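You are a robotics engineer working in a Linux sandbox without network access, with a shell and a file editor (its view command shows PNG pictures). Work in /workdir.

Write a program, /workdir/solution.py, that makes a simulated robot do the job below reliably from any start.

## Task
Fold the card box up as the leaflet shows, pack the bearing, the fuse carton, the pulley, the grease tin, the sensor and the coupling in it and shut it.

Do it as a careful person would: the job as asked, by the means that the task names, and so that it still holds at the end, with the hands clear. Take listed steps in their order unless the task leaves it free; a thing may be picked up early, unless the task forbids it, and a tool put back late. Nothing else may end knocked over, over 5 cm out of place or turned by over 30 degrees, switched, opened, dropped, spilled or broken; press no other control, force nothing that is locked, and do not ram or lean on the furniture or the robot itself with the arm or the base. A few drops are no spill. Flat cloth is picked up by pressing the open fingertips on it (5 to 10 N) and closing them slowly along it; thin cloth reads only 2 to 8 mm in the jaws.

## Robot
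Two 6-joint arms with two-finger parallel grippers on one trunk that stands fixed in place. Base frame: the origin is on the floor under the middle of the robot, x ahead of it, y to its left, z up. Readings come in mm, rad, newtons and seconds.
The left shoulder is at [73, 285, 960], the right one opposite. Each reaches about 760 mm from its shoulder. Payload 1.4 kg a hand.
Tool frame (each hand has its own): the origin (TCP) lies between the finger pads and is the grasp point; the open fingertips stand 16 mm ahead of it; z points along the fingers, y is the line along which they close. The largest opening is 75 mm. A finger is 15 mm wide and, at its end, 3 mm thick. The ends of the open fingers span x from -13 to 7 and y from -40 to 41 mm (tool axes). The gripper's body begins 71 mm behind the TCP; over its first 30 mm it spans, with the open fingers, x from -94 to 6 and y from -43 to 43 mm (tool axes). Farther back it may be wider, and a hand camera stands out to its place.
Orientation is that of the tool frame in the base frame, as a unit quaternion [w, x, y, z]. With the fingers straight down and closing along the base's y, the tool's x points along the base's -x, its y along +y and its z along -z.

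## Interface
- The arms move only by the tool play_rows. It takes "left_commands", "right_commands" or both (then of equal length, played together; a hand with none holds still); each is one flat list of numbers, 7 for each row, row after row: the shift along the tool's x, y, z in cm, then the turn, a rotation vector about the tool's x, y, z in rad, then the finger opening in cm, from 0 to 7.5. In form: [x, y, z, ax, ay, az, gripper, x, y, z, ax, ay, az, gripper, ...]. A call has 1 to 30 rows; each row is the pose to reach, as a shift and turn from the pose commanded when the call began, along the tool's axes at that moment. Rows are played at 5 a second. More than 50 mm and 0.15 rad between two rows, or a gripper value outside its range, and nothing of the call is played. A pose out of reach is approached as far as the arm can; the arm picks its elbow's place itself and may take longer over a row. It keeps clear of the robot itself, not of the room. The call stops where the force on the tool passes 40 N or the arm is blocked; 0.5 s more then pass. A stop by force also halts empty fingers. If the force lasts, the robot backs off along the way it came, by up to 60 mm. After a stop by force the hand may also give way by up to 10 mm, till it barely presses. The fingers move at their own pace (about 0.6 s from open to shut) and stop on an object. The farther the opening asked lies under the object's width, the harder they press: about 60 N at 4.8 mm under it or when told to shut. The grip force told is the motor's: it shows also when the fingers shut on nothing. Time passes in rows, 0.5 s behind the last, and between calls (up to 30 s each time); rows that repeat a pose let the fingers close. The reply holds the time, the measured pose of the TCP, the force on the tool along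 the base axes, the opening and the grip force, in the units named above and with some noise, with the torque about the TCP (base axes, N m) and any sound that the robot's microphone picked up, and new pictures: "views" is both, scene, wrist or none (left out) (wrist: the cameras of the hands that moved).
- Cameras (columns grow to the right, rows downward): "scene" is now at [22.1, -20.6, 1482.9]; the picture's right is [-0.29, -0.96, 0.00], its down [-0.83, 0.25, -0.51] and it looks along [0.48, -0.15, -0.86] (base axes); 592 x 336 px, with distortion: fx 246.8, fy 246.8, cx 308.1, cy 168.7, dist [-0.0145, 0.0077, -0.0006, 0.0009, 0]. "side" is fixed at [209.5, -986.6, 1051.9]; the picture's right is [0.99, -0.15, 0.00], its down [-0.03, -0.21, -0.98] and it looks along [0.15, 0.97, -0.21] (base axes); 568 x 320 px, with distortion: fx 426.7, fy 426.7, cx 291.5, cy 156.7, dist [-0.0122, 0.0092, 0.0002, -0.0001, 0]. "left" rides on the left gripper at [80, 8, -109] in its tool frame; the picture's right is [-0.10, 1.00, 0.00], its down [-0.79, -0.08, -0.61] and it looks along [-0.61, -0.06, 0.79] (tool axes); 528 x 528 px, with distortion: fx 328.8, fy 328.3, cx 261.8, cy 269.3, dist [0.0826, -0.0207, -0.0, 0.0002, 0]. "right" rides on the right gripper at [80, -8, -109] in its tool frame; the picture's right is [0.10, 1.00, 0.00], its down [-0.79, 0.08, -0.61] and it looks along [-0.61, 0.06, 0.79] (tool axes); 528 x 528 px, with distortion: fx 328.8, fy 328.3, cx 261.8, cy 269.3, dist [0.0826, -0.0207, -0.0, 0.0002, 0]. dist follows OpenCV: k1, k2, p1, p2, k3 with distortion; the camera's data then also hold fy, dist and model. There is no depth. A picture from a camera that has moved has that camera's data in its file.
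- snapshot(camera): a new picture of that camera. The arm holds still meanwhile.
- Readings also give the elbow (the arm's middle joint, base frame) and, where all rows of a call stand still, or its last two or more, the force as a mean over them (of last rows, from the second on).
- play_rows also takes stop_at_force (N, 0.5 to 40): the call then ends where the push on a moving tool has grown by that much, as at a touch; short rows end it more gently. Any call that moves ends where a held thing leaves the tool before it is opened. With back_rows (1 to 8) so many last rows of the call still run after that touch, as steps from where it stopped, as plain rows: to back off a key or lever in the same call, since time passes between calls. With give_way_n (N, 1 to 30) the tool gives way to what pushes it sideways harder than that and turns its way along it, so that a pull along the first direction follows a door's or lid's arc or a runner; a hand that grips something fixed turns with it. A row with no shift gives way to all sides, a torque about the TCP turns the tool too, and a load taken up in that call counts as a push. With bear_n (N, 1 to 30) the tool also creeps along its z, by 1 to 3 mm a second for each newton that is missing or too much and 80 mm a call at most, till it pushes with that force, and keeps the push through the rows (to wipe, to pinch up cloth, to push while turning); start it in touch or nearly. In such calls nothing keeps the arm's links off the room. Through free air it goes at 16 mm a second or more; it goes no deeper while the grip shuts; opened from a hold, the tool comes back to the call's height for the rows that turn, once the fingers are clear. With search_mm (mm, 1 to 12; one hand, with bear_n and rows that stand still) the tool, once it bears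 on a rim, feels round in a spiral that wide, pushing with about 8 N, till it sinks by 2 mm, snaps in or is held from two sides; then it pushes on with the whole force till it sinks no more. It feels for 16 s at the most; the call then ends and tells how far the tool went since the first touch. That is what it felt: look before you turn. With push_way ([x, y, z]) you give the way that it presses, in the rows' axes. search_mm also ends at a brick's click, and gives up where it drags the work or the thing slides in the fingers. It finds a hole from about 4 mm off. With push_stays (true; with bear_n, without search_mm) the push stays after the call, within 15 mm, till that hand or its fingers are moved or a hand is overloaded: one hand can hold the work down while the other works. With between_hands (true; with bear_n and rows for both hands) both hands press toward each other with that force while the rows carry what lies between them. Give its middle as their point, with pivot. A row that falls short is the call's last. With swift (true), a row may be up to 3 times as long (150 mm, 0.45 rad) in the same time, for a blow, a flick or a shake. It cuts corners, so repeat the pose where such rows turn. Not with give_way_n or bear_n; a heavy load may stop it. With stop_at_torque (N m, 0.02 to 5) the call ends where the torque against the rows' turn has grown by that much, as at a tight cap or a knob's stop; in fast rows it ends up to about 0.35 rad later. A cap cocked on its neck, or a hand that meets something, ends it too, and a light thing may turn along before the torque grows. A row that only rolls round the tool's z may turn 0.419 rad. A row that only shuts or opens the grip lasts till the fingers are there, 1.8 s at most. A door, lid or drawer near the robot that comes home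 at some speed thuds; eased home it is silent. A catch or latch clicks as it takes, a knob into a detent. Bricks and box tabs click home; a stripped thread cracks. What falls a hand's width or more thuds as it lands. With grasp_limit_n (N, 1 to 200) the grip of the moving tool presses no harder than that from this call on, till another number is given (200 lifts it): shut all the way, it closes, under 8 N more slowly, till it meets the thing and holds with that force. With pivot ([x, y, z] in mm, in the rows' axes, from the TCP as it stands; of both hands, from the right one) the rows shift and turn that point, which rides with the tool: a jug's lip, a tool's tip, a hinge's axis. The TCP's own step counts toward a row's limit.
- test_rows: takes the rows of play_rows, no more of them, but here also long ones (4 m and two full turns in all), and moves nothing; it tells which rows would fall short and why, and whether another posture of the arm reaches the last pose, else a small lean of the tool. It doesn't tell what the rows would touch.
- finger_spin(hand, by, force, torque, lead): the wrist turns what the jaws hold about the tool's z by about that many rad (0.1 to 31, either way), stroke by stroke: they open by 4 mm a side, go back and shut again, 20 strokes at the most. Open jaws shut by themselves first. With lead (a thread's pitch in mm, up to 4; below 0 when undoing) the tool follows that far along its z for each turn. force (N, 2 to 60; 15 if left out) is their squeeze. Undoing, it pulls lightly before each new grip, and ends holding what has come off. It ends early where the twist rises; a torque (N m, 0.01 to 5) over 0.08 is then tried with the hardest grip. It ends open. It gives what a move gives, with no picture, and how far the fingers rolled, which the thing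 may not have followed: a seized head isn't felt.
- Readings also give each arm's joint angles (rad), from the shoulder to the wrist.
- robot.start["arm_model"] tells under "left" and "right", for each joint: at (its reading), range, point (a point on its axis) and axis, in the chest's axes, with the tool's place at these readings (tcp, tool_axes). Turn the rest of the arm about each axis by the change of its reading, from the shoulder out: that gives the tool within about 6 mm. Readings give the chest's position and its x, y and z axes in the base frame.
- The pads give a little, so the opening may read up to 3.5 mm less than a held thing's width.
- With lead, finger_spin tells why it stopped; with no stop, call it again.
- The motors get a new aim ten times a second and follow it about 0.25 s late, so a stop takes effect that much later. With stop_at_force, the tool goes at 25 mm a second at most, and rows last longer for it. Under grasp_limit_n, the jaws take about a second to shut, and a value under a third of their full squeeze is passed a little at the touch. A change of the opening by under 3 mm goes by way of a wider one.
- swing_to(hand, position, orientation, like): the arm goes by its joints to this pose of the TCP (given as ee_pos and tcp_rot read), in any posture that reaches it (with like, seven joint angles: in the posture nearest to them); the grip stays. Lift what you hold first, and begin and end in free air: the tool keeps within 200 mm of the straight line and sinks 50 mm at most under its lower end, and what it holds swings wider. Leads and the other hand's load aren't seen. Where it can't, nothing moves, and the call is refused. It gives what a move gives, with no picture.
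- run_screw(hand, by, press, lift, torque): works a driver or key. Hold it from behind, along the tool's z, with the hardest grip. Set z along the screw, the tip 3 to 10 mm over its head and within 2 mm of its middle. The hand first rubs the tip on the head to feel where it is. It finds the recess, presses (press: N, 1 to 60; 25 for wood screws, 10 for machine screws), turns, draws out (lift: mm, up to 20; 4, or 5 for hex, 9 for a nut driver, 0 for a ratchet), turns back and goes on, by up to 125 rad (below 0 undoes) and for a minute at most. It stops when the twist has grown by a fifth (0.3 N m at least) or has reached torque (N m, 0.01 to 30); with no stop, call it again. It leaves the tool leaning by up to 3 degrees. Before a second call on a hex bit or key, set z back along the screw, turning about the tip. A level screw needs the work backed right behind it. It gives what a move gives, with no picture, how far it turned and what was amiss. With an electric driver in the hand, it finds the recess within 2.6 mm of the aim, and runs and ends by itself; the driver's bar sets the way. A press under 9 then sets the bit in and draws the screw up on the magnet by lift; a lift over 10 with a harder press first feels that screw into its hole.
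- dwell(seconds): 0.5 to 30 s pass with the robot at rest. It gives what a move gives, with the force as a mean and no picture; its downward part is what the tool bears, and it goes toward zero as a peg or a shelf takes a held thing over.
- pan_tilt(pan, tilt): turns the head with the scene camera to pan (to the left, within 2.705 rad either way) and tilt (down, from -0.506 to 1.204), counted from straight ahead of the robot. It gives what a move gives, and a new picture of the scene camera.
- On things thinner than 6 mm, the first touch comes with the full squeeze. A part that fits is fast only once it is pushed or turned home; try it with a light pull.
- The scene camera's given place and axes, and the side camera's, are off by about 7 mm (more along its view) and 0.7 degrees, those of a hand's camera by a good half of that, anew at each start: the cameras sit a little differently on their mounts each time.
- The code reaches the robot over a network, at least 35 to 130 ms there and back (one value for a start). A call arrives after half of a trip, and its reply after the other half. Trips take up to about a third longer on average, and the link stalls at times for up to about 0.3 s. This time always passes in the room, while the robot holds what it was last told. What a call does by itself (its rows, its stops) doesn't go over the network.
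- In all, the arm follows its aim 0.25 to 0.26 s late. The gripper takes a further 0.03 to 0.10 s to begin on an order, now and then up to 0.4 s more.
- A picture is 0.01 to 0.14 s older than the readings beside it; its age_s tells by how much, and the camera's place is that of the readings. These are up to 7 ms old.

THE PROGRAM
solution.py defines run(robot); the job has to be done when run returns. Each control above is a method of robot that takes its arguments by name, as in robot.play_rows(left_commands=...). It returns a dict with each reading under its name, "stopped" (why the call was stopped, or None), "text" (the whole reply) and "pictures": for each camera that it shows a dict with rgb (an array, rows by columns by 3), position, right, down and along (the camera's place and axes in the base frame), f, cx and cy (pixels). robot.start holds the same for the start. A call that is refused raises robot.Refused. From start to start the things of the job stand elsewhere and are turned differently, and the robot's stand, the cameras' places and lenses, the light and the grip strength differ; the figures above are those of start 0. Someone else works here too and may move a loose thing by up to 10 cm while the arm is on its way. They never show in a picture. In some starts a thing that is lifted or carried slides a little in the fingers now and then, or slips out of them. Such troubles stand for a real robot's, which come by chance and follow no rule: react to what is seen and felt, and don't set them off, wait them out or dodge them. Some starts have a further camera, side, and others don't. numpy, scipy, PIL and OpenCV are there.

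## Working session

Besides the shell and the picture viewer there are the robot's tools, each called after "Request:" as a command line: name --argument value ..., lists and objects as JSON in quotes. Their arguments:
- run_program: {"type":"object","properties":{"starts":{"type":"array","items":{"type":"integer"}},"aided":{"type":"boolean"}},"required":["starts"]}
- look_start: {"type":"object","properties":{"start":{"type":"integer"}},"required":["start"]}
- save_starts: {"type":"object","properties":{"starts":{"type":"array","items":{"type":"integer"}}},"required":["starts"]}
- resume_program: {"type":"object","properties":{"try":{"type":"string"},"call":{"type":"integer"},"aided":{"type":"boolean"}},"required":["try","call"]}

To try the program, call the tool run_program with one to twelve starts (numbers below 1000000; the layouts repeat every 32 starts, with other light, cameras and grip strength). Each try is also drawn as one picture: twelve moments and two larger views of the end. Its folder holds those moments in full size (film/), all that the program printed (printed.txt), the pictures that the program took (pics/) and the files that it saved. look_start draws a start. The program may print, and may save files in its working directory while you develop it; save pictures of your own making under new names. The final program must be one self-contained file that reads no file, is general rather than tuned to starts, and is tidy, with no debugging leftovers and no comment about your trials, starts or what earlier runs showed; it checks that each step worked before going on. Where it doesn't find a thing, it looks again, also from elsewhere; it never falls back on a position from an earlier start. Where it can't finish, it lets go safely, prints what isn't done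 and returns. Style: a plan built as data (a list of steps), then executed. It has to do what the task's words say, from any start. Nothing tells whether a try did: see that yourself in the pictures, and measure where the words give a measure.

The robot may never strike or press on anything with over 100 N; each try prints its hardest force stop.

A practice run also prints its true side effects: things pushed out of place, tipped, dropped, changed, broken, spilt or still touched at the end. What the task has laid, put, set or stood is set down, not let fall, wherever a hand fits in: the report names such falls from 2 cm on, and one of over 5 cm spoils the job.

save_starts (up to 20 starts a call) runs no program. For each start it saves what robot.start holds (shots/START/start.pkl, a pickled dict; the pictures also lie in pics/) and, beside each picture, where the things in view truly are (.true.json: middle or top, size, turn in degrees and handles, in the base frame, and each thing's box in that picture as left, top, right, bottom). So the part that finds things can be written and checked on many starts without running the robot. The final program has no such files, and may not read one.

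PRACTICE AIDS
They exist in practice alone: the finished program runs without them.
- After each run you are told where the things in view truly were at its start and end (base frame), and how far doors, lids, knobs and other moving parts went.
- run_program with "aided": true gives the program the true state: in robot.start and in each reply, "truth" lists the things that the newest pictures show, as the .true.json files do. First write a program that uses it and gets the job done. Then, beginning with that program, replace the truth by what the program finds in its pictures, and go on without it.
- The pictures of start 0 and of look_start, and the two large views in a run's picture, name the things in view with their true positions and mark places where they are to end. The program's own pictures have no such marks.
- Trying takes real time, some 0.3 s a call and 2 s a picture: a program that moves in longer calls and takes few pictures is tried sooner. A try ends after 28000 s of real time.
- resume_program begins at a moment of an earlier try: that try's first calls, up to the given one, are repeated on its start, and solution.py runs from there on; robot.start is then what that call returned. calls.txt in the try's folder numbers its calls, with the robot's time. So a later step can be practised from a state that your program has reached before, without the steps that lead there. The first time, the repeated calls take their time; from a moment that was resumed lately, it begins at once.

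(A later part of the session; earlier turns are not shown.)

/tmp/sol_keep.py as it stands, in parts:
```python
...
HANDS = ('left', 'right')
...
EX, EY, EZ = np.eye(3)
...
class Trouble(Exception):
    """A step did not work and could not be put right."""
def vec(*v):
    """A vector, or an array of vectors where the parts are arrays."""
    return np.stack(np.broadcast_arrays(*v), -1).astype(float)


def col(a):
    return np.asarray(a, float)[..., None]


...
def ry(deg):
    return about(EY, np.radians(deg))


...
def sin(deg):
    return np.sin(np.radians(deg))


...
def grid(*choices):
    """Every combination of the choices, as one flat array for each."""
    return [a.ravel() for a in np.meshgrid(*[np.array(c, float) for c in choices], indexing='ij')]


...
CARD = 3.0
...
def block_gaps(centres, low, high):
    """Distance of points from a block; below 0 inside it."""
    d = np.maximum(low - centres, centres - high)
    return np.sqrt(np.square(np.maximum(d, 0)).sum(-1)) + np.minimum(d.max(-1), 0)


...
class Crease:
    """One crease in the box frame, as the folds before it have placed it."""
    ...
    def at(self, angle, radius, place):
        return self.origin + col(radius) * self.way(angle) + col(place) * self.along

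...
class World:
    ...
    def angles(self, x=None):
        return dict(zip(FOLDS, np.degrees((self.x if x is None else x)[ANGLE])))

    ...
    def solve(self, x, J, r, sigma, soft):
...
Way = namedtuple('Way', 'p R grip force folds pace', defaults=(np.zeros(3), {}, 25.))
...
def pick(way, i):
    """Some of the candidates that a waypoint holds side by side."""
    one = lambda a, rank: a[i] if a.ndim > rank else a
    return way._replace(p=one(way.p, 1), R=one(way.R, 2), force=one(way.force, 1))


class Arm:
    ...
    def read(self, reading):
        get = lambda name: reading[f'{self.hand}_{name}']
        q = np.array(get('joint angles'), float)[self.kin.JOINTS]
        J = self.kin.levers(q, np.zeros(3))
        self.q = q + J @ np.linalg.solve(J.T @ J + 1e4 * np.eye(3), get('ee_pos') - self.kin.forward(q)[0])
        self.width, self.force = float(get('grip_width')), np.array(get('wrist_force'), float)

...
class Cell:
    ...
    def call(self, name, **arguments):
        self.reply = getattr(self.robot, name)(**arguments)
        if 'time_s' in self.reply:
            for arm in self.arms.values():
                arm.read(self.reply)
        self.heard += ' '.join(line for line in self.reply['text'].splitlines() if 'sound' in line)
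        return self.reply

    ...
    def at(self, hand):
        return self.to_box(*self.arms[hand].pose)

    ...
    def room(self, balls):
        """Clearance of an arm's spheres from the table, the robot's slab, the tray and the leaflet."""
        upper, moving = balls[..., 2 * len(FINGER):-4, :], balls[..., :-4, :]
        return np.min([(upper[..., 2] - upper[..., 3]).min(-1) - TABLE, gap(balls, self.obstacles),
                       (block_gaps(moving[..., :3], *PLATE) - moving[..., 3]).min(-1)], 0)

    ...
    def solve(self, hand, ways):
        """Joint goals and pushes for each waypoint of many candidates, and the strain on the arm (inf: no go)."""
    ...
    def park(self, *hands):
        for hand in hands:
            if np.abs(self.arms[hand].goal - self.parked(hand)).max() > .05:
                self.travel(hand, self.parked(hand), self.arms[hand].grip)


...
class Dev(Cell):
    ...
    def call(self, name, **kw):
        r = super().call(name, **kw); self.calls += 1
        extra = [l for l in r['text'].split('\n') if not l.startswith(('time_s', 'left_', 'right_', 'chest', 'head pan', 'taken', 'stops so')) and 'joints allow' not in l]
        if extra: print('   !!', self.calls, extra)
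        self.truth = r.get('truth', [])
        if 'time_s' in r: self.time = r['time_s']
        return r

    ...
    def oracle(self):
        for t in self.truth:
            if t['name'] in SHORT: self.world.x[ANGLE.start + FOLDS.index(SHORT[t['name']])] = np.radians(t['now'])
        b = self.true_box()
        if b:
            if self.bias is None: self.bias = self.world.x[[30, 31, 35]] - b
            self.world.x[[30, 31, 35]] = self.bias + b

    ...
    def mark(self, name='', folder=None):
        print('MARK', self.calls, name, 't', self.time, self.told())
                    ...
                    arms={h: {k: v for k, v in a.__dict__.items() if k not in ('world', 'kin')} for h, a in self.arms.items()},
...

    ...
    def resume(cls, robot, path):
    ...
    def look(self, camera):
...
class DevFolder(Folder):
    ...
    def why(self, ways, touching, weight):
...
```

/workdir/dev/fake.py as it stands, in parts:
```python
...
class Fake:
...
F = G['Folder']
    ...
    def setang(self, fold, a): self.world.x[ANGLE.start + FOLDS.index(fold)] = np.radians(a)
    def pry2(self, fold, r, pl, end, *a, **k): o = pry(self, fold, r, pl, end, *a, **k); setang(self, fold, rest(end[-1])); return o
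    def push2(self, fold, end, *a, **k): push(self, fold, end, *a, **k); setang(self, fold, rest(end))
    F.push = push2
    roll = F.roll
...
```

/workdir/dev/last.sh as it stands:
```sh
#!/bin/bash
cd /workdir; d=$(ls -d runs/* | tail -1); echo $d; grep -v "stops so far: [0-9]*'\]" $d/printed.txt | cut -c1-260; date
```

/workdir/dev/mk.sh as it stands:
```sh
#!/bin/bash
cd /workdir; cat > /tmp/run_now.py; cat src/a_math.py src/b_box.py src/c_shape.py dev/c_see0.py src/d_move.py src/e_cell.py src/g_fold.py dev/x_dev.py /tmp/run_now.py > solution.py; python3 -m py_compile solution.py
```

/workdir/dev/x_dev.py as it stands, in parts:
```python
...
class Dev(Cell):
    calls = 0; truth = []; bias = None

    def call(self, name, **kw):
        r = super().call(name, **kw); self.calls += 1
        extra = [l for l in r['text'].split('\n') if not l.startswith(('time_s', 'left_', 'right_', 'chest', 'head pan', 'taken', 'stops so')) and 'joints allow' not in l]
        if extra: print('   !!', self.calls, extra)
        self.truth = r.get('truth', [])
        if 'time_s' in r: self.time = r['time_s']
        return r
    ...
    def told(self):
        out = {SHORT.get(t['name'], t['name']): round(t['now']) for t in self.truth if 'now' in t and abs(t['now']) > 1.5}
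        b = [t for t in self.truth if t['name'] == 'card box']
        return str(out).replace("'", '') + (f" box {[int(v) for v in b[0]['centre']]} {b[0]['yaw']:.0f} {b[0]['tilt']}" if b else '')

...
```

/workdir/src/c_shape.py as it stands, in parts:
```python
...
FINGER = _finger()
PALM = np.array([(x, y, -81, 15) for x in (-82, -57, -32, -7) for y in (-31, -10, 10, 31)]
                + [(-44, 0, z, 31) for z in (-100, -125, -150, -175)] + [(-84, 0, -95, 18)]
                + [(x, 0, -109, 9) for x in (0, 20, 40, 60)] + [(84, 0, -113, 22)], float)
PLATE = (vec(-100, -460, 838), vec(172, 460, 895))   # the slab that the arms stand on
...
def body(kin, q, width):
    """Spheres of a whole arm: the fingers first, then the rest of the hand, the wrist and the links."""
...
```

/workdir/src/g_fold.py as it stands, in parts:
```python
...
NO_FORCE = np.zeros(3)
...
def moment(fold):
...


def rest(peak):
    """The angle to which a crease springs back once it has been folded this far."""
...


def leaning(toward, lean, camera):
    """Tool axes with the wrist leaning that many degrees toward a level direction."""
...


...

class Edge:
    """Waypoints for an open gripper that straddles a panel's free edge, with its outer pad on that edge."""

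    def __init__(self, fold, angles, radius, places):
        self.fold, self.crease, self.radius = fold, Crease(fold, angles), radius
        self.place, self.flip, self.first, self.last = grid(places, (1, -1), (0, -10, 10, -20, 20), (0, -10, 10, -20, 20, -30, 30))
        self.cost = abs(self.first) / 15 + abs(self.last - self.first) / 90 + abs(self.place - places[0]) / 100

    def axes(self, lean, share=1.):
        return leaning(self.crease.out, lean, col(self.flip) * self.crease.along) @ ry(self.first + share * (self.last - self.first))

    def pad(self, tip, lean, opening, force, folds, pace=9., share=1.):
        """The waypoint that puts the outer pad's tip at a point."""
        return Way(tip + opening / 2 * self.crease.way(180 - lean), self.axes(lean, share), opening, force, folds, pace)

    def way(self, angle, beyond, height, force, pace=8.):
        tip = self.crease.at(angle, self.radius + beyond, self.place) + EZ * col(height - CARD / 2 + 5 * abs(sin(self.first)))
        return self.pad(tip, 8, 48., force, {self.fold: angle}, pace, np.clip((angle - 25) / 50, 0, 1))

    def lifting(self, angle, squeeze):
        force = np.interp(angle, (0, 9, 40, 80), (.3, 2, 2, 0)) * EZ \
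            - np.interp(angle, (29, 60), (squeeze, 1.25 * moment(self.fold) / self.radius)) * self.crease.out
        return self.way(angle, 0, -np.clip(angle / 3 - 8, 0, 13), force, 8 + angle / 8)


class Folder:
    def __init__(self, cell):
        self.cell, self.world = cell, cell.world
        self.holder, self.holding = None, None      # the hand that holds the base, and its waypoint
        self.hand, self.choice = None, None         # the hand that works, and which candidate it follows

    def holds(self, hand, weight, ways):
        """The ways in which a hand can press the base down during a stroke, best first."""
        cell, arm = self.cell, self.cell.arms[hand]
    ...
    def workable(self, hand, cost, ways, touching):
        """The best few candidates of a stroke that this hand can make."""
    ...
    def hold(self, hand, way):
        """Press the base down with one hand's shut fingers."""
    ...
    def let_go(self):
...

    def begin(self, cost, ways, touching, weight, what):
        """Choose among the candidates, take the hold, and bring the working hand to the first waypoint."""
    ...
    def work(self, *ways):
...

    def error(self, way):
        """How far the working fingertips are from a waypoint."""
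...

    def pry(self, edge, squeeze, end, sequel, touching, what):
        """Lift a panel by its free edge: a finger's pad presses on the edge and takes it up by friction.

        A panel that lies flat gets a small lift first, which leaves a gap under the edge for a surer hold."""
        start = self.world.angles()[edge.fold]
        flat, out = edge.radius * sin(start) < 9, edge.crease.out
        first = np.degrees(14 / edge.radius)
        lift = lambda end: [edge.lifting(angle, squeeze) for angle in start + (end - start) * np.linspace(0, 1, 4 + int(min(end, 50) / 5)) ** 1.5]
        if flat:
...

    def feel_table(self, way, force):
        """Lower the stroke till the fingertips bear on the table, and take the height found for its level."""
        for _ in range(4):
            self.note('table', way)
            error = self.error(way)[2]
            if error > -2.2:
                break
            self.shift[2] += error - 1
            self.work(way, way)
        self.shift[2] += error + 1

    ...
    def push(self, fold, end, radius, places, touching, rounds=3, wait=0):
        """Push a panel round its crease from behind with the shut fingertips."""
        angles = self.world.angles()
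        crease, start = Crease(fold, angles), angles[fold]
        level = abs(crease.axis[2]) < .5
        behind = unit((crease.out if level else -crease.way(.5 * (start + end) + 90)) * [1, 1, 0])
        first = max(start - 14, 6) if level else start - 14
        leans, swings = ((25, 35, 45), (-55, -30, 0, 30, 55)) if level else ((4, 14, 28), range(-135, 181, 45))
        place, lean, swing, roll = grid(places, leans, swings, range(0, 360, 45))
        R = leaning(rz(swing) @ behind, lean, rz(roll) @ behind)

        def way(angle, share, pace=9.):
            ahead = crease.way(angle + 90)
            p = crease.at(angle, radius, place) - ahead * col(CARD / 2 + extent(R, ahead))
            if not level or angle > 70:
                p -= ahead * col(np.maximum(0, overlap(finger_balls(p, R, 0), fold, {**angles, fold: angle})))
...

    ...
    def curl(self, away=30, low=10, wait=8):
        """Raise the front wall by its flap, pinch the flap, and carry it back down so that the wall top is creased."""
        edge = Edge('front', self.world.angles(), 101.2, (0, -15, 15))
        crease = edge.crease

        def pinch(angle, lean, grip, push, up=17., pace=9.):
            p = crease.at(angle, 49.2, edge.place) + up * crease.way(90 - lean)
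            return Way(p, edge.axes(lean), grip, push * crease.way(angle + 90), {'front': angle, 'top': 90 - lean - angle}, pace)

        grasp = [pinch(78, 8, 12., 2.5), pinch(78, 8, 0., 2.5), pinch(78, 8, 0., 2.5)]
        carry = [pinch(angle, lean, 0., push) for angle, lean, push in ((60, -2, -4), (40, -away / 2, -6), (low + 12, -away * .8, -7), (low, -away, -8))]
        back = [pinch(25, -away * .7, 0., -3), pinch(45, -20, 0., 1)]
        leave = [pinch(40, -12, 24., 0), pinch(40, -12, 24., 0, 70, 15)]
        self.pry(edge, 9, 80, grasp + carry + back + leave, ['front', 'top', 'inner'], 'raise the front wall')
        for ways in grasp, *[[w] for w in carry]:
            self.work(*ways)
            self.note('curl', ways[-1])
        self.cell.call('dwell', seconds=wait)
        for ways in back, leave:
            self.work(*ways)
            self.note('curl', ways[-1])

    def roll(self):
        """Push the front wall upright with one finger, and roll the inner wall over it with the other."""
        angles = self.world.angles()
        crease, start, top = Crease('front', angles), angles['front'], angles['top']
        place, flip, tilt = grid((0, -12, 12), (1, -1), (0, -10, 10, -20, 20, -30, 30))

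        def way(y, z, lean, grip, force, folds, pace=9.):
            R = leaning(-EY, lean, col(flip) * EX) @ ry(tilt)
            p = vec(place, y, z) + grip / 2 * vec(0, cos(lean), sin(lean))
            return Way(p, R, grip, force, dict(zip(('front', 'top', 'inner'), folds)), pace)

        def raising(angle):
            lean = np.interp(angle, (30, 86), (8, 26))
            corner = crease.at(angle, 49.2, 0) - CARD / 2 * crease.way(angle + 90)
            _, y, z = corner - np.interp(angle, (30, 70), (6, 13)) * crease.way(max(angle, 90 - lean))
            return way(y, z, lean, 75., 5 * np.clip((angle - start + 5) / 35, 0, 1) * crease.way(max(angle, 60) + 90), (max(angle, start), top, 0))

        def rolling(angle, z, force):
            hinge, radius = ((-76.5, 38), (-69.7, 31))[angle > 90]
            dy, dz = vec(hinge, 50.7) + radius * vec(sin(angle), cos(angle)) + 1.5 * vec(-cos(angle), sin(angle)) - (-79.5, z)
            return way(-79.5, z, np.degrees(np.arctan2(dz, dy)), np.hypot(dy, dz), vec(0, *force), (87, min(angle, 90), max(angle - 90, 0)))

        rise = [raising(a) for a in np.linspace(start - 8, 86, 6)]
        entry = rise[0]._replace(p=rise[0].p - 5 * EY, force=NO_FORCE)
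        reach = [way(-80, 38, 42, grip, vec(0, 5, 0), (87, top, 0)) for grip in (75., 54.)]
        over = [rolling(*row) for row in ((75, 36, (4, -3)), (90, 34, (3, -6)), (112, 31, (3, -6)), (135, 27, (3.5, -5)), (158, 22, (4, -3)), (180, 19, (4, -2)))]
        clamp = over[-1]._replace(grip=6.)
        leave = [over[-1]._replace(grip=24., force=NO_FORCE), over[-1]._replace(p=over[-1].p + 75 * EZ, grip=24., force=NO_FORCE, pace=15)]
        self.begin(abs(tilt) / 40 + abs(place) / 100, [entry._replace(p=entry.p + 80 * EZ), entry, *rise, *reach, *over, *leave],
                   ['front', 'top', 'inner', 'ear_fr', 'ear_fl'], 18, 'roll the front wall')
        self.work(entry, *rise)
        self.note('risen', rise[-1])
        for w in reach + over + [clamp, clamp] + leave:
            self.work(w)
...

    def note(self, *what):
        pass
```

```bash
cd /workdir && cat > /tmp/q.py <<'EOF'
def run(robot):
    c, f = Dev.resume(robot, '/workdir/runs/029_start30/state_116.pkl')
    e = Edge('front', c.world.angles(), 101.2, (0,))
    for hand in HANDS:
      for w in (e.way(0, 8, 37, NO_FORCE), e.way(0, 8, 0, NO_FORCE)):
        q, push, strain = c.solve(hand, [w])
        for i in np.flatnonzero((e.last == 0) & np.isfinite(strain)):
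            b = c.arms[hand].body(q[0, i], 48); g = block_gaps(b[:-4, :3], *PLATE) - b[:-4, 3]
            print(hand, e.flip[i], e.first[i], q[0, i], 'slab', g.min().round(), g.argmin() - 2 * len(FINGER), len(PALM), b[g.argmin()], c.room(b).round())
EOF
dev/mk.sh < /tmp/q.py && timeout 250 python3 -u dev/fake.py 30 2>&1 | head -50
```

```text
left -1.0 0.0 [ 1.   0.4  2.1  0.5  1.7 -0.5] slab 17.0 0 26 [203.9 -20.  871.4  15. ] 17.0
left -1.0 -10.0 [ 1.   0.3  2.2  0.4  1.6 -0.6] slab 16.0 0 26 [203.4  -1.8 885.   15. ] 16.0
left -1.0 10.0 [ 1.1  0.6  1.9  0.7  1.8 -0.5] slab 18.0 0 26 [205.1 -35.7 856.5  15. ] 18.0
left -1.0 -20.0 [ 0.9  0.2  2.4  0.2  1.5 -0.7] slab 16.0 0 26 [203.4  18.3 895.4  15. ] 16.0
left -1.0 20.0 [ 1.1  0.7  1.7  1.   1.9 -0.4] slab 20.0 0 26 [206.8 -48.5 839.2  15. ] 20.0
left -1.0 0.0 [ 1.   0.5  2.1  0.4  1.7 -0.5] slab 17.0 0 26 [203.9 -20.1 834.4  15. ] 17.0
left -1.0 -10.0 [ 1.   0.4  2.3  0.2  1.6 -0.6] slab 16.0 0 26 [203.3  -1.9 848.   15. ] 16.0
left -1.0 10.0 [ 1.1  0.7  1.9  0.6  1.8 -0.5] slab 18.0 26 26 [224.7 -14.4 913.5  38. ] 18.0
left -1.0 -20.0 [ 0.9  0.4  2.4  0.   1.5 -0.7] slab 16.0 0 26 [203.4  18.3 858.4  15. ] 16.0
left -1.0 20.0 [ 1.1  0.8  1.7  0.8  1.9 -0.4] slab 15.0 26 26 [225.  -43.2 898.7  38. ] 15.0
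right 1.0 0.0 [ 1.2  0.8  1.5  0.8  1.7 -0.3] slab 23.0 15 26 [210.1  70.8 871.3  15. ] 23.0
right 1.0 -10.0 [ 1.2  0.6  1.7  0.5  1.6 -0.3] slab 22.0 15 26 [208.9  53.8 872.1  15. ] 22.0
right 1.0 10.0 [ 1.2  1.   1.1  1.1  1.7 -0.2] slab 25.0 15 26 [211.6  87.4 869.3  15. ] 25.0
right 1.0 -20.0 [ 1.1  0.5  1.9  0.2  1.5 -0.4] slab 21.0 15 26 [208.2  37.1 869.9  15. ] 21.0
right 1.0 20.0 [ 1.2  1.2  0.7  1.4  1.8 -0.2] slab 26.0 15 26 [213.4 103.3 864.4  15. ] 26.0
right 1.0 0.0 [ 1.2  0.9  1.5  0.7  1.7 -0.3] slab 23.0 15 26 [210.   70.7 834.3  15. ] 23.0
right 1.0 -10.0 [ 1.2  0.7  1.8  0.4  1.6 -0.3] slab 22.0 15 26 [208.9  53.8 835.1  15. ] 22.0
right 1.0 10.0 [ 1.2  1.   1.2  1.   1.7 -0.2] slab 25.0 15 26 [211.5  87.4 832.3  15. ] 25.0
right 1.0 -20.0 [ 1.1  0.6  2.   0.1  1.5 -0.4] slab 22.0 15 26 [208.2  37.1 832.9  15. ] 22.0
right 1.0 20.0 [ 1.2  1.3  0.7  1.3  1.8 -0.2] slab 28.0 15 26 [213.4 103.3 827.4  15. ] 28.0
cpu 0.02730536460876465
```

```bash
cd /workdir && cat > /tmp/q.py <<'EOF'
def run(robot):
    c, f = Dev.resume(robot, '/workdir/runs/029_start30/state_116.pkl')
    def spy(cost, ways, touching, weight, what):
        i = np.flatnonzero(cost < .6); ways = [pick(w, i) for w in ways]
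        print(len(ways), len(i)); f.why(ways, touching, weight)
        for h in HANDS: print([(round(o[0], 2), o[2]) for o in f.workable(h, cost[i], ways, touching)])
        raise SystemExit
    f.choose = spy
    f.curl()
EOF
dev/mk.sh < /tmp/q.py && timeout 250 python3 -u dev/fake.py 30 2>&1 | head -50
```

```text
34 42
left {'ik0': 21, 'ik26': 1, 'ik27': 2, 'ik28': 3, 'ik29': 1, '28:ear_fr:finger': 2, '29:ear_fr:finger': 6, '29:ear_fl:finger': 1} ok 5 holds 446
right {'ik0': 21, 'ik19': 2, 'ik20': 3, 'ik21': 1, 'ik22': 1, 'ik27': 2, 'ik28': 1, 'ik29': 2, '29:ear_fr:finger': 1, '29:ear_fl:finger': 3} ok 5 holds 678
[(np.float64(0.96), np.int64(10)), (np.float64(1.01), np.int64(22)), (np.float64(1.07), np.int64(12)), (np.float64(1.13), np.int64(24)), (np.float64(1.2), np.int64(40))]
[(np.float64(1.02), np.int64(3)), (np.float64(1.05), np.int64(29)), (np.float64(1.13), np.int64(5)), (np.float64(1.16), np.int64(31)), (np.float64(1.28), np.int64(19))]
```

```bash
cd /workdir && python3 - <<'EOF'
s = open('src/g_fold.py').read()
a = s.index("class Edge:"); b = s.index("class Folder:")
s = s[:a] + '''class Edge:
    """Waypoints for an open gripper that straddles a panel's free edge, with its outer pad on that edge."""

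    def __init__(self, fold, angles, radius, places, stiffness):
        self.fold, self.crease, self.radius = fold, Crease(fold, angles), radius
        self.place, self.flip, self.tilt = grid(places, (1, -1), (0, -10, 10, -20, 20, -30, 30, -38, 38))
        self.cost = np.square(self.tilt / stiffness) + abs(self.place - places[0]) / 100

    def axes(self, lean):
        return leaning(self.crease.out, lean, col(self.flip) * self.crease.along) @ ry(self.tilt)

    def pad(self, tip, lean, opening, force, folds, pace=9.):
        """The waypoint that puts the outer pad's tip at a point."""
        return Way(tip + opening / 2 * self.crease.way(180 - lean), self.axes(lean), opening, force, folds, pace)

    def way(self, angle, beyond, height, force, pace=8.):
        tip = self.crease.at(angle, self.radius, self.place) + beyond * self.crease.out
        tip[:, 2] = np.maximum(tip[:, 2] + height - CARD / 2, 0) + 5 * abs(sin(self.tilt))
        return self.pad(tip, 8, 48., force, {self.fold: angle}, pace)

    def lift(self, start, end, squeeze, sink):
        """The stroke from one angle to another; the pad's tip goes more and more beneath the edge."""
        return [self.way(angle, 0, -max(sink, np.clip(angle / 3 - 8, 0, 13)), np.interp(angle, (0, 9, 40, 80), (.3, 2, 2, 0)) * EZ
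                         - np.interp(angle, (29, 60), (squeeze, 1.25 * moment(self.fold) / self.radius)) * self.crease.out, 8 + angle / 8)
                for angle in start + (end - start) * np.linspace(0, 1, 4 + int(min(end, 50) / 6)) ** 1.5]


''' + s[b:]
a = s.index("    def pry(self, edge"); b = s.index("    def feel_table(self")
s = s[:a] + '''    def pry(self, fold, radius, places, squeeze, end, touching):
        """Lift a panel that lies flat: a finger's pad presses on its free edge and takes it up by friction.

        A small lift comes first, which leaves a gap under the edge for a surer hold."""
        edge = Edge(fold, self.world.angles(), radius, places, 16)
        out, small = edge.crease.out, np.degrees(13 / radius)
        above = edge.way(0, 10, 30, NO_FORCE, 15)
        down = [edge.way(0, 8, 7, NO_FORCE, 12), edge.way(0, 8, 0, NO_FORCE, 2.3), edge.way(0, 8, 0, -2 * EZ), edge.way(0, 8, 0, -5 * EZ)]
        engage = [edge.way(0, 0, 0, -weight * EZ - push * out, 4) for weight, push in ((5, 2), (5, squeeze), (5, squeeze), (2, squeeze))]
        leave = [edge.way(end * .75, 0, -2, -3 * out, 15), edge.way(rest(end), 2, 0, NO_FORCE, 15), edge.way(rest(end), 9, 6, NO_FORCE, 15),
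                 edge.way(rest(end), 9, 30, NO_FORCE, 15)]
        self.begin(edge.cost, [above, *down, *engage, *edge.lift(0, end, squeeze, 0), *leave], touching, 20, f'lift the {fold}')
        primed = False
        for attempt in range(8):
            self.work(*down)
            self.feel_table(down[-1])
            lift = edge.lift(0, end if primed else small, squeeze, 0)
            self.work(*engage, *lift)
            self.note('pry', lift[-1])
            if self.error(lift[-1]) @ out < -22:
                self.work(*(edge.way(end, beyond, 12, NO_FORCE, 20) for beyond in (-25, 25)), above)
                primed = False
            elif primed:
                return self.work(*leave)
            else:
                self.cell.call('dwell', seconds=3 + attempt)
                self.work(edge.way(small * .6, 0, 0, -3 * out), edge.way(0, 0, 2, NO_FORCE), down[0])
                primed = True
        raise Trouble(f'the edge of the {fold} keeps slipping')

''' + s[b:]
s = s.replace("def feel_table(self, way, force):", "def feel_table(self, way):")
s = s.replace("""        edge = Edge('front', self.world.angles(), 101.2, (0, -15, 15))
        crease = edge.crease
""", """        angles = self.world.angles()
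        edge = Edge('front', angles, 101.2, (0, -15, 15), 50)
        crease, start = edge.crease, angles['front'] + angles['top'] / 2
        entry = [edge.way(start, 9, height, NO_FORCE, 12) for height in (25, -10)]
        rise = edge.lift(start, 80, 6, 10)
""")
s = s.replace("""        self.pry(edge, 9, 80, grasp + carry + back + leave, ['front', 'top', 'inner'], 'raise the front wall')
        for ways in grasp,""", """        self.begin(edge.cost, entry + rise + grasp + carry + back + leave, ['front', 'top', 'inner', 'ear_fl', 'ear_fr'], 20, 'raise the front wall')
        for ways in entry, rise, grasp,""")
open('src/g_fold.py', 'w').write(s)
s = open('dev/fake.py').read()
s = s.replace("F.push = push2", "F.push = push2; F.pry = pry2").replace("def pry2(self, fold, r, pl, end, *a, **k): o = pry(self, fold, r, pl, end, *a, **k); setang(self, fold, rest(end[-1])); return o", "def pry2(self, fold, r, pl, sq, end, *a, **k): o = pry(self, fold, r, pl, sq, end, *a, **k); setang(self, fold, rest(end)); return o")
open('dev/fake.py', 'w').write(s)
EOF
cat > /tmp/r.py <<'EOF'
def run(robot):
    c, f = Dev.resume(robot, '/workdir/runs/029_start30/state_116.pkl')
    f.pry('front', 101.2, (0, -15, 15), 9, 40, ['front', 'top', 'inner']); c.oracle(); c.mark('pried', f)
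    f.curl(); c.oracle()
    c.mark('curled', f)
    if c.world.angles()['top'] < 40: return
    f.roll(); c.oracle(); print(c.heard); c.look(f.hand); c.mark('rolled', f)
    f.let_go(); c.park(*HANDS); c.look('scene'); c.mark('front', f)
EOF
dev/mk.sh < /tmp/r.py && timeout 250 python3 -u dev/fake.py 30 2>&1 | grep -v '^ [0-9]' | head -8
```

```text
> lift the front: left cost 0.54 p [ -15 -162    4] z [ 17  14 -98] x [-98   2 -17] hold [54 22  4] [-31  -5 -95] [ 73 -65 -21] 12.7s
MARK 126 pried t 23.9 {}
> raise the front wall: left cost 0.73 p [ -15 -150   24] z [ 62  11 -78] x [-79   9 -61] hold [54 22  4] [-31  -5 -95] [ 73 -65 -21] 13.1s
MARK 137 curled t 40.0 {}
> roll the front wall: left cost 0.62 p [-12 -85  18] z [ 34  13 -93] x [-94   5 -34] hold [54  0  5] [-43 -20 -88] [ 73 -65 -21] 4.4s

MARK 155 rolled t 64.0 {}
MARK 159 front t 72.5 {}
```

Request:
resume_program --try "029_start30" --call 116 --aided true

```text
start 30: the program ran to its end; ended at 433 s after 21 calls; force stops 0; side effects: spares is still touched; picture: runs/032_start30/film.png
truly, at the start (base frame, mm): card box middle [422.0, 59.0, 741.0], turned -92.0 degrees; bearing middle [550.0, -186.0, 752.0], turned 177.0 degrees; card box inside top [424.0, 59.0, 743.0], turned -92.0 degrees; fuse carton middle [461.0, -174.0, 753.0], turned 168.0 degrees; pulley middle [539.0, -265.0, 754.0], turned 172.0 degrees; grease tin middle [450.0, -253.0, 753.0], turned -176.0 degrees; sensor middle [524.0, -344.0, 753.0], turned 175.0 degrees; coupling middle [439.0, -332.0, 755.0], turned 172.0 degrees; card box inner wall middle [265.0, 65.0, 741.0], turned to 0.0 degrees (shut 90.0, open 0.0); card box wall top middle [293.0, 64.0, 741.0], turned to -0.0 degrees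 (shut 90.0, open 0.0); card box front wall middle [321.0, 63.0, 741.0], turned to -0.0 degrees (shut 90.0, open 0.0); card box right front ear middle [316.0, -53.0, 741.0], turned to -0.0 degrees (shut 90.0, open 0.0); card box right side middle [418.0, -57.0, 741.0], turned to 0.0 degrees (shut 90.0, open 0.0); card box left front ear middle [323.0, 179.0, 741.0], turned to -0.0 degrees (shut 90.0, open 0.0); spares tray middle [495.0, -259.0, 746.0], turned 172.0 degrees; card box left side middle [426.0, 176.0, 741.0], turned to 0.0 degrees (shut 90.0, open 0.0)
truly, at the end (base frame, mm): card box middle [425.0, 57.0, 741.0], turned -94.0 degrees; bearing middle [550.0, -186.0, 752.0], turned 177.0 degrees; card box inside top [426.0, 57.0, 743.0], turned -94.0 degrees; fuse carton middle [461.0, -174.0, 753.0], turned 168.0 degrees; grease tin middle [450.0, -253.0, 753.0], turned -176.0 degrees; sensor middle [524.0, -344.0, 753.0], turned 175.0 degrees; coupling middle [439.0, -332.0, 755.0], turned 172.0 degrees; card box right side middle [418.0, -42.0, 765.0], turned to 72.3 degrees (shut 90.0, open 0.0); card box right back ear middle [499.0, -21.0, 773.0], turned to 77.6 degrees (shut 90.0, open 0.0); card box inner wall middle [307.0, 64.0, 800.0], turned to 54.8 degrees (shut 90.0, open 0.0); card box wall top middle [306.0, 64.0, 773.0], turned to 4.4 degrees (shut 90.0, open 0.0); card box left front ear middle [350.0, 132.0, 773.0], turned to 78.4 degrees (shut 90.0, open 0.0); card box back wall middle [526.0, 50.0, 741.0], turned to 0.1 degrees (shut 90.0, open 0.0); card box front wall middle [328.0, 63.0, 756.0], turned to 37.1 degrees (shut 90.0, open 0.0); card box right front ear middle [340.0, -10.0, 774.0], turned to 76.6 degrees (shut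 90.0, open 0.0); card box left back ear middle [507.0, 124.0, 773.0], turned to 79.9 degrees (shut 90.0, open 0.0)
truly, parts that move: card box inner wall turns from 90 (shut) to 0 (open) degrees: 0 at the start, -6.8 to 94.6 on the way, 54.8 at the end; card box wall top turns from 90 (shut) to 0 (open) degrees: -0 at the start, -2.9 to 16 on the way, 4.4 at the end; card box front wall turns from 90 (shut) to 0 (open) degrees: -0 at the start, -0 to 89.8 on the way, 37.1 at the end; card box right front ear turns from 90 (shut) to 0 (open) degrees: -0 at the start, -0 to 89.5 on the way, 76.6 at the end; card box right side turns from 90 (shut) to 0 (open) degrees: 0 at the start, 0 to 75.2 on the way, 72.3 at the end; card box left front ear turns from 90 (shut) to 0 (open) degrees: -0 at the start, -0 to 89.5 on the way, 78.4 at the end; card box left side turns from 90 (shut) to 0 (open) degrees: 0 at the start, 0 to 72.7 on the way, 72.7 at the end; card box right back ear turns from 90 (shut) to 0 (open) degrees: 77.6 at the start, 77.6 to 77.6 on the way, 77.6 at the end
 box [423, 59, 741] -92 0
 124 table left at [ -15.7 -164.8    6.5] err [-0.7 -2.9 -0.4] felt [-0.1  0.4 -5. ] w 48.0 {side_r: 75, ear_br: 78, ear_fl: 78, ear_fr: 77} box [423, 59, 741] -92 0
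 125 pry left at [ -14.5 -120.9   74.6] err [0.5 9.4 7.4] felt [0.6 5.8 0.1] w 48.7 {inner: 13, side_r: 75, ear_br: 78, top: 15, front: 32, ear_fl: 78, ear_fr: 77} box [423, 58, 741] -93 0
MARK 126 pried t 399.2 {side_r: 75, ear_br: 78, top: 3, front: 12, ear_fr: 77, ear_fl: 78} box [423, 58, 741] -93 0
> raise the front wall: left cost 0.73 p [ -15 -151   20] z [ 62  11 -78] x [-79   9 -61] hold [54 22  4] [-31  -5 -95] [ 73 -65 -21] 9.1s
 128 curl left at [ -18.1 -162.9   17.3] err [-3.1 -2.8 -2.6] felt [-0.5 -0.5  1.3] w 48.2 {side_r: 75, top: 3, ear_br: 78, front: 12, ear_fl: 78, ear_fr: 77} box [423, 58, 741] -93 0
 129 curl left at [-11.5 -64.   96.2] err [3.5 6.3 3.1] felt [-0.9  1.4  0.5] w 48.5 {inner: 5, side_r: 72, ear_br: 78, top: 8, front: 78, ear_fl: 85, ear_fr: 85} box [424, 57, 741] -93 0
 130 curl left at [-10.  -79.   73.4] err [ 5.  10.   6.9] felt [ 0.1  1.6 -0.8] w 2.2 {inner: -7, top: -3, side_r: 72, ear_br: 78, front: 90, ear_fl: 90, ear_fr: 90} box [425, 57, 741] -94 0
 131 curl left at [ -10.5 -109.3   62.7] err [ 4.5 -8.8  1.6] felt [-1.9 -2.4 -0.1] w 2.2 {inner: 24, top: 16, side_r: 72, ear_br: 78, front: 53, ear_fl: 78, ear_fr: 77} box [425, 57, 741] -94 0
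 132 curl left at [ -10.3 -121.3   47.5] err [  4.7 -11.5  -2. ] felt [-3.3 -2.3 -0.2] w 2.2 {inner: 59, top: 16, side_r: 72, front: 31, ear_br: 78, ear_fl: 78, ear_fr: 77} box [425, 57, 741] -94 0
 133 curl left at [ -11.1 -125.3   32.4] err [  3.9 -10.1  -3.1] felt [-2.7 -0.8 -2.8] w 2.2 {inner: 86, top: 14, front: 15, side_r: 72, ear_br: 78, ear_fl: 78, ear_fr: 77} box [425, 57, 741] -94 0
 134 curl left at [ -10.7 -123.2   29.7] err [ 4.3 -6.7  4.9] felt [-1.4  0.4 -6.5] w 2.2 {inner: 94, top: 14, front: 14, side_r: 72, ear_br: 78, ear_fl: 82, ear_fr: 77} box [425, 57, 741] -94 0
 136 curl left at [ -10.6 -111.7   56.1] err [ 4.4 -6.2  3.8] felt [-1.2  1.9  0.8] w 2.2 {inner: 61, top: 6, side_r: 72, front: 44, ear_br: 78, ear_fl: 78, ear_fr: 77} box [425, 57, 741] -94 0
 137 curl left at [ -16.  -101.4  101.5] err [-1.  -1.7 -0.1] felt [0.1 0.2 0.1] w 24.0 {side_r: 72, ear_br: 78, inner: 55, top: 4, ear_fl: 78, front: 37, ear_fr: 77} box [425, 57, 741] -94 0
MARK 137 curled t 433.2 {side_r: 72, ear_br: 78, inner: 55, top: 4, ear_fl: 78, front: 37, ear_fr: 77} box [425, 57, 741] -94 0
```

```bash
cd /workdir && dev/last.sh | head -c 5000 | sed 's/ear_b[lr]: [-0-9]*,* *//g'
```

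```text
runs/032_start30
> lift the front: left cost 0.54 p [ -15 -162    4] z [ 17  14 -98] x [-98   2 -17] hold [54 22  4] [-31  -5 -95] [ 73 -65 -21] 12.9s
 120 table left at [ -16.  -163.4    5.9] err [-1.  -1.4  1.7] felt [-0.1  0.6 -4.9] w 48.2 {side_r: 75, ear_fl: 78, ear_fr: 77} box [422, 59, 741] -92 0
 121 pry left at [ -15.8 -153.1   19.8] err [-0.8  0.  -0.1] felt [-0.1  8.5  3.5] w 49.2 {inner: 3, top: 3, side_r: 75, front: 4, ear_fl: 78, ear_fr: 77} box [423, 59, 741] -92 0
 124 table left at [ -15.7 -164.8    6.5] err [-0.7 -2.9 -0.4] felt [-0.1  0.4 -5. ] w 48.0 {side_r: 75, ear_fl: 78, ear_fr: 77} box [423, 59, 741] -92 0
 125 pry left at [ -14.5 -120.9   74.6] err [0.5 9.4 7.4] felt [0.6 5.8 0.1] w 48.7 {inner: 13, side_r: 75, top: 15, front: 32, ear_fl: 78, ear_fr: 77} box [423, 58, 741] -93 0
MARK 126 pried t 399.2 {side_r: 75, top: 3, front: 12, ear_fr: 77, ear_fl: 78} box [423, 58, 741] -93 0
> raise the front wall: left cost 0.73 p [ -15 -151   20] z [ 62  11 -78] x [-79   9 -61] hold [54 22  4] [-31  -5 -95] [ 73 -65 -21] 9.1s
 128 curl left at [ -18.1 -162.9   17.3] err [-3.1 -2.8 -2.6] felt [-0.5 -0.5  1.3] w 48.2 {side_r: 75, top: 3, front: 12, ear_fl: 78, ear_fr: 77} box [423, 58, 741] -93 0
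 129 curl left at [-11.5 -64.   96.2] err [3.5 6.3 3.1] felt [-0.9  1.4  0.5] w 48.5 {inner: 5, side_r: 72, top: 8, front: 78, ear_fl: 85, ear_fr: 85} box [424, 57, 741] -93 0
 130 curl left at [-10.  -79.   73.4] err [ 5.  10.   6.9] felt [ 0.1  1.6 -0.8] w 2.2 {inner: -7, top: -3, side_r: 72, front: 90, ear_fl: 90, ear_fr: 90} box [425, 57, 741] -94 0
 131 curl left at [ -10.5 -109.3   62.7] err [ 4.5 -8.8  1.6] felt [-1.9 -2.4 -0.1] w 2.2 {inner: 24, top: 16, side_r: 72, front: 53, ear_fl: 78, ear_fr: 77} box [425, 57, 741] -94 0
 132 curl left at [ -10.3 -121.3   47.5] err [  4.7 -11.5  -2. ] felt [-3.3 -2.3 -0.2] w 2.2 {inner: 59, top: 16, side_r: 72, front: 31, ear_fl: 78, ear_fr: 77} box [425, 57, 741] -94 0
 133 curl left at [ -11.1 -125.3   32.4] err [  3.9 -10.1  -3.1] felt [-2.7 -0.8 -2.8] w 2.2 {inner: 86, top: 14, front: 15, side_r: 72, ear_fl: 78, ear_fr: 77} box [425, 57, 741] -94 0
 134 curl left at [ -10.7 -123.2   29.7] err [ 4.3 -6.7  4.9] felt [-1.4  0.4 -6.5] w 2.2 {inner: 94, top: 14, front: 14, side_r: 72, ear_fl: 82, ear_fr: 77} box [425, 57, 741] -94 0
 136 curl left at [ -10.6 -111.7   56.1] err [ 4.4 -6.2  3.8] felt [-1.2  1.9  0.8] w 2.2 {inner: 61, top: 6, side_r: 72, front: 44, ear_fl: 78, ear_fr: 77} box [425, 57, 741] -94 0
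 137 curl left at [ -16.  -101.4  101.5] err [-1.  -1.7 -0.1] felt [0.1 0.2 0.1] w 24.0 {side_r: 72, inner: 55, top: 4, ear_fl: 78, front: 37, ear_fr: 77} box [425, 57, 741] -94 0
MARK 137 curled t 433.2 {side_r: 72, inner: 55, top: 4, ear_fl: 78, front: 37, ear_fr: 77} box [425, 57, 741] -94 0
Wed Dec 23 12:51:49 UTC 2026
```

```bash
cd /workdir && python3 - <<'EOF'
s = open('src/g_fold.py').read()
a = s.index("    def roll(self):"); b = s.index("    def note(self")
s = s[:a] + '''    def roll(self):
        """Lead the creased flap up and over the ears with one finger, while the other comes to back the front wall."""
        angles = self.world.angles()
        edge = Edge('front', angles, 0, (0, -12, 12), 50)
        crease, start, bent = edge.crease, angles['front'], angles['top'] + angles['inner']

        def way(front, total, lean, opening, force, pace=9.):
            hinge = crease.at(front, 52, edge.place) + crease.way(front + 90) * np.interp(total, (60, 180), (2, 6.8))
            tip = hinge + 29 * crease.way(front + total) - crease.way(front + total + 90) * np.interp(total + front, (100, 180), (5, 1.5))
            return edge.pad(tip - opening * crease.way(180 - lean), lean, opening, vec(0, *force),
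                            {'front': max(front, start), 'top': total / 2, 'inner': total / 2}, pace)

        entry = way(start - 6, bent, 10, 46., (0, 0), 15)
        rise = [way(start + t * (84 - start), bent + t * (85 - bent), 10 + 20 * t, 46., (3.5 * t, -3 * t * t)) for t in np.linspace(0, 1, 6)]
        over = [way(86, *row) for row in ((95, 30, 39., (3, -5)), (115, 16, 37., (3, -6)), (135, 4, 32., (3, -5)), (158, 0, 23., (3, -4)))]
        over += [way(89, 181, 0, 11., (3, -3))]
        clamp = [over[-1]._replace(grip=7.), over[-1]._replace(grip=7., force=vec(0, 3, -14), p=over[-1].p - 3 * EZ)]
        leave = [over[-1]._replace(grip=24., force=NO_FORCE), over[-1]._replace(p=over[-1].p + 70 * EZ, grip=24., force=NO_FORCE, pace=15)]
        self.begin(edge.cost, [entry._replace(p=entry.p + 40 * EZ), entry, *rise, *over, *leave],
                   ['front', 'top', 'inner', 'ear_fr', 'ear_fl'], 18, 'roll the front wall')
        self.work(entry)
        for w in rise[1::2] + over + clamp + leave:
            self.work(w)
            self.note('over', w)

''' + s[b:]
open('src/g_fold.py', 'w').write(s)
EOF
cat > /tmp/r.py <<'EOF'
def run(robot):
    c, f = Dev.resume(robot, '/workdir/runs/032_start30/state_137.pkl')
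    f.roll(); c.oracle(); print(c.heard); c.look(f.hand); c.mark('rolled', f)
    f.let_go(); c.park(*HANDS); c.look('scene'); c.mark('front', f)
EOF
sed -i "s/if 'now' in t and abs(t\['now'\]) > 1.5}/if 'now' in t and abs(t['now']) > 1.5 and SHORT.get(t['name']) not in self.mute}; out = dict(sorted(out.items()))/; s/calls = 0; truth = \[\]; bias = None/calls = 0; truth = []; bias = None; mute = ('ear_br', 'ear_bl')/" dev/x_dev.py
dev/mk.sh < /tmp/r.py && timeout 250 python3 -u dev/fake.py 30 2>&1 | grep -v '^ [0-9]' | head -8
```

```text
> roll the front wall: left cost 0.36 p [   0 -141   60] z [ 50  15 -85] x [-87   9 -49] hold [54 22  4] [-31  -5 -95] [ 73 -65 -21] 5.3s

MARK 153 rolled t 17.2 {}
MARK 157 front t 26.1 {}
cpu 5.858519077301025
```

Request:
resume_program --try "032_start30" --call 137 --aided true

```text
start 30: the program ran to its end; ended at 466 s after 20 calls; force stops 0; side effects: none; picture: runs/033_start30/film.png
truly, at the start (base frame, mm): card box middle [422.0, 59.0, 741.0], turned -92.0 degrees; bearing middle [550.0, -186.0, 752.0], turned 177.0 degrees; card box inside top [424.0, 59.0, 743.0], turned -92.0 degrees; fuse carton middle [461.0, -174.0, 753.0], turned 168.0 degrees; pulley middle [539.0, -265.0, 754.0], turned 172.0 degrees; grease tin middle [450.0, -253.0, 753.0], turned -176.0 degrees; sensor middle [524.0, -344.0, 753.0], turned 175.0 degrees; coupling middle [439.0, -332.0, 755.0], turned 172.0 degrees; card box inner wall middle [265.0, 65.0, 741.0], turned to 0.0 degrees (shut 90.0, open 0.0); card box wall top middle [293.0, 64.0, 741.0], turned to -0.0 degrees (shut 90.0, open 0.0); card box front wall middle [321.0, 63.0, 741.0], turned to -0.0 degrees (shut 90.0, open 0.0); card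 box right front ear middle [316.0, -53.0, 741.0], turned to -0.0 degrees (shut 90.0, open 0.0); card box right side middle [418.0, -57.0, 741.0], turned to 0.0 degrees (shut 90.0, open 0.0); card box left front ear middle [323.0, 179.0, 741.0], turned to -0.0 degrees (shut 90.0, open 0.0); spares tray middle [495.0, -259.0, 746.0], turned 172.0 degrees; card box left side middle [426.0, 176.0, 741.0], turned to 0.0 degrees (shut 90.0, open 0.0)
truly, at the end (base frame, mm): card box middle [432.0, 52.0, 741.0], turned -96.0 degrees; bearing middle [550.0, -186.0, 752.0], turned 177.0 degrees; card box inside top [433.0, 51.0, 743.0], turned -96.0 degrees; fuse carton middle [461.0, -174.0, 753.0], turned 168.0 degrees; pulley middle [539.0, -265.0, 754.0], turned 172.0 degrees; grease tin middle [450.0, -253.0, 753.0], turned -176.0 degrees; sensor middle [524.0, -344.0, 753.0], turned 175.0 degrees; coupling middle [439.0, -332.0, 755.0], turned 172.0 degrees; spares tray middle [495.0, -259.0, 746.0], turned 172.0 degrees; card box left front ear middle [361.0, 129.0, 772.0], turned to 78.4 degrees (shut 90.0, open 0.0); card box left side middle [442.0, 148.0, 765.0], turned to 76.3 degrees (shut 90.0, open 0.0); card box inner wall middle [333.0, 62.0, 809.0], turned to 55.0 degrees (shut 90.0, open 0.0); card box leaflet middle [645.0, 556.0, 873.0], turned -70.0 degrees
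truly, parts that move: card box inner wall turns from 90 (shut) to 0 (open) degrees: 0 at the start, -6.8 to 94.6 on the way, 55 at the end; card box wall top turns from 90 (shut) to 0 (open) degrees: -0 at the start, -2.9 to 16 on the way, 4.4 at the end; card box front wall turns from 90 (shut) to 0 (open) degrees: -0 at the start, -0 to 96.1 on the way, 54.4 at the end; card box right front ear turns from 90 (shut) to 0 (open) degrees: -0 at the start, -0 to 120.8 on the way, 77.5 at the end; card box right side turns from 90 (shut) to 0 (open) degrees: 0 at the start, 0 to 76.2 on the way, 75.4 at the end; card box left front ear turns from 90 (shut) to 0 (open) degrees: -0 at the start, -0 to 117.4 on the way, 78.4 at the end; card box left side turns from 90 (shut) to 0 (open) degrees: 0 at the start, 0 to 76.3 on the way, 76.3 at the end; card box right back ear turns from 90 (shut) to 0 (open) degrees: 77.6 at the start, 77.5 to 77.6 on the way, 77.5 at the end
  60] z [ 50  15 -85] x [-87   9 -49] hold [54 22  4] [-31  -5 -95] [ 73 -65 -21] 6.2s
 141 over left at [  -1.7 -129.    63.8] err [-1.7 -2.1 -0.1] felt [ 0.2  1.3 -1. ] w 46.1 {ear_fl: 78, ear_fr: 77, front: 53, inner: 58, side_r: 72, top: 4} box [425, 57, 741] -94 0
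 142 over left at [ -1.2 -95.1  62.4] err [-1.2  2.1  0. ] felt [-0.3  1.   0.3] w 46.1 {ear_fl: 86, ear_fr: 85, front: 78, inner: 66, side_r: 71, top: 6} box [425, 57, 741] -94 0
 143 over left at [ -1.3 -72.7  54. ] err [-1.3 -1.9  4.5] felt [  2.8   8.7 -10.6] w 45.6 {ear_fl: 103, ear_fr: 106, front: 94, inner: 61, side_r: 73, top: 11} box [427, 55, 741] -95 0
 144 over left at [  0.4 -64.3  53.4] err [0.4 0.3 8.6] felt [  4.8  11.4 -17.9] w 38.6 {ear_fl: 114, ear_fr: 111, front: 96, inner: 62, side_r: 75, top: 13} box [429, 54, 741] -95 0
 145 over left at [  1.6 -61.9  55.7] err [ 1.6  4.2 16.1] felt [  3.9   7.5 -16.5] w 36.7 {ear_fl: 116, ear_fr: 113, front: 96, inner: 62, side_r: 75, top: 15} box [431, 52, 741] -96 0
 146 over left at [  1.5 -58.   59.9] err [ 1.5 10.3 25.2] felt [  4.6   6.1 -17.6] w 31.2 {ear_fl: 116, ear_fr: 114, front: 96, inner: 63, side_r: 76, top: 15} box [432, 52, 741] -96 0
 147 over left at [  0.5 -53.2  60.2] err [ 0.5 18.4 31.8] felt [  5.6   5.8 -19.5] w 22.6 {ear_fl: 116, ear_fr: 114, front: 96, inner: 67, side_r: 76, top: 13} box [432, 52, 741] -96 0
 148 over left at [  1.8 -49.5  60.4] err [ 1.8 25.1 35.8] felt [  7.8   6.5 -23.4] w 11.5 {ear_fl: 116, ear_fr: 114, front: 96, inner: 68, side_r: 76, top: 13} box [432, 52, 741] -96 0
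 149 over left at [  2.2 -50.   60.2] err [ 2.2 24.6 35.6] felt [  7.7   6.6 -23.6] w 8.2 {ear_fl: 117, ear_fr: 121, front: 96, inner: 68, side_r: 76, top: 14} box [432, 52, 741] -96 0
 150 over left at [ -0.2 -53.9  53.5] err [-0.2 20.7 31.9] felt [  7.6   6.9 -33.1] w 8.2 {ear_fl: 117, ear_fr: 121, front: 96, inner: 68, side_r: 76, top: 15} box [432, 52, 741] -96 0
 151 over left at [  2.8 -42.9  62.1] err [ 2.8 31.7 37.5] felt [  7.    2.5 -18.8] w 24.2 {ear_fl: 117, ear_fr: 118, front: 95, inner: 69, side_r: 76, top: 13} box [432, 52, 741] -96 0
 152 over left at [ -4.6 -75.3  92.5] err [-4.6 -0.6 -2.1] felt [ 0.9  0.3 -2. ] w 24.2 {ear_fl: 80, ear_fr: 78, front: 56, inner: 56, side_r: 75, top: 4} box [432, 52, 741] -96 0

MARK 153 rolled t 456.6 {ear_fl: 79, ear_fr: 78, front: 55, inner: 55, side_r: 75, top: 4} box [432, 52, 741] -96 0
MARK 157 front t 465.8 {ear_fl: 78, inner: 55, side_l: 76} box [432, 52, 741] -96 0
```

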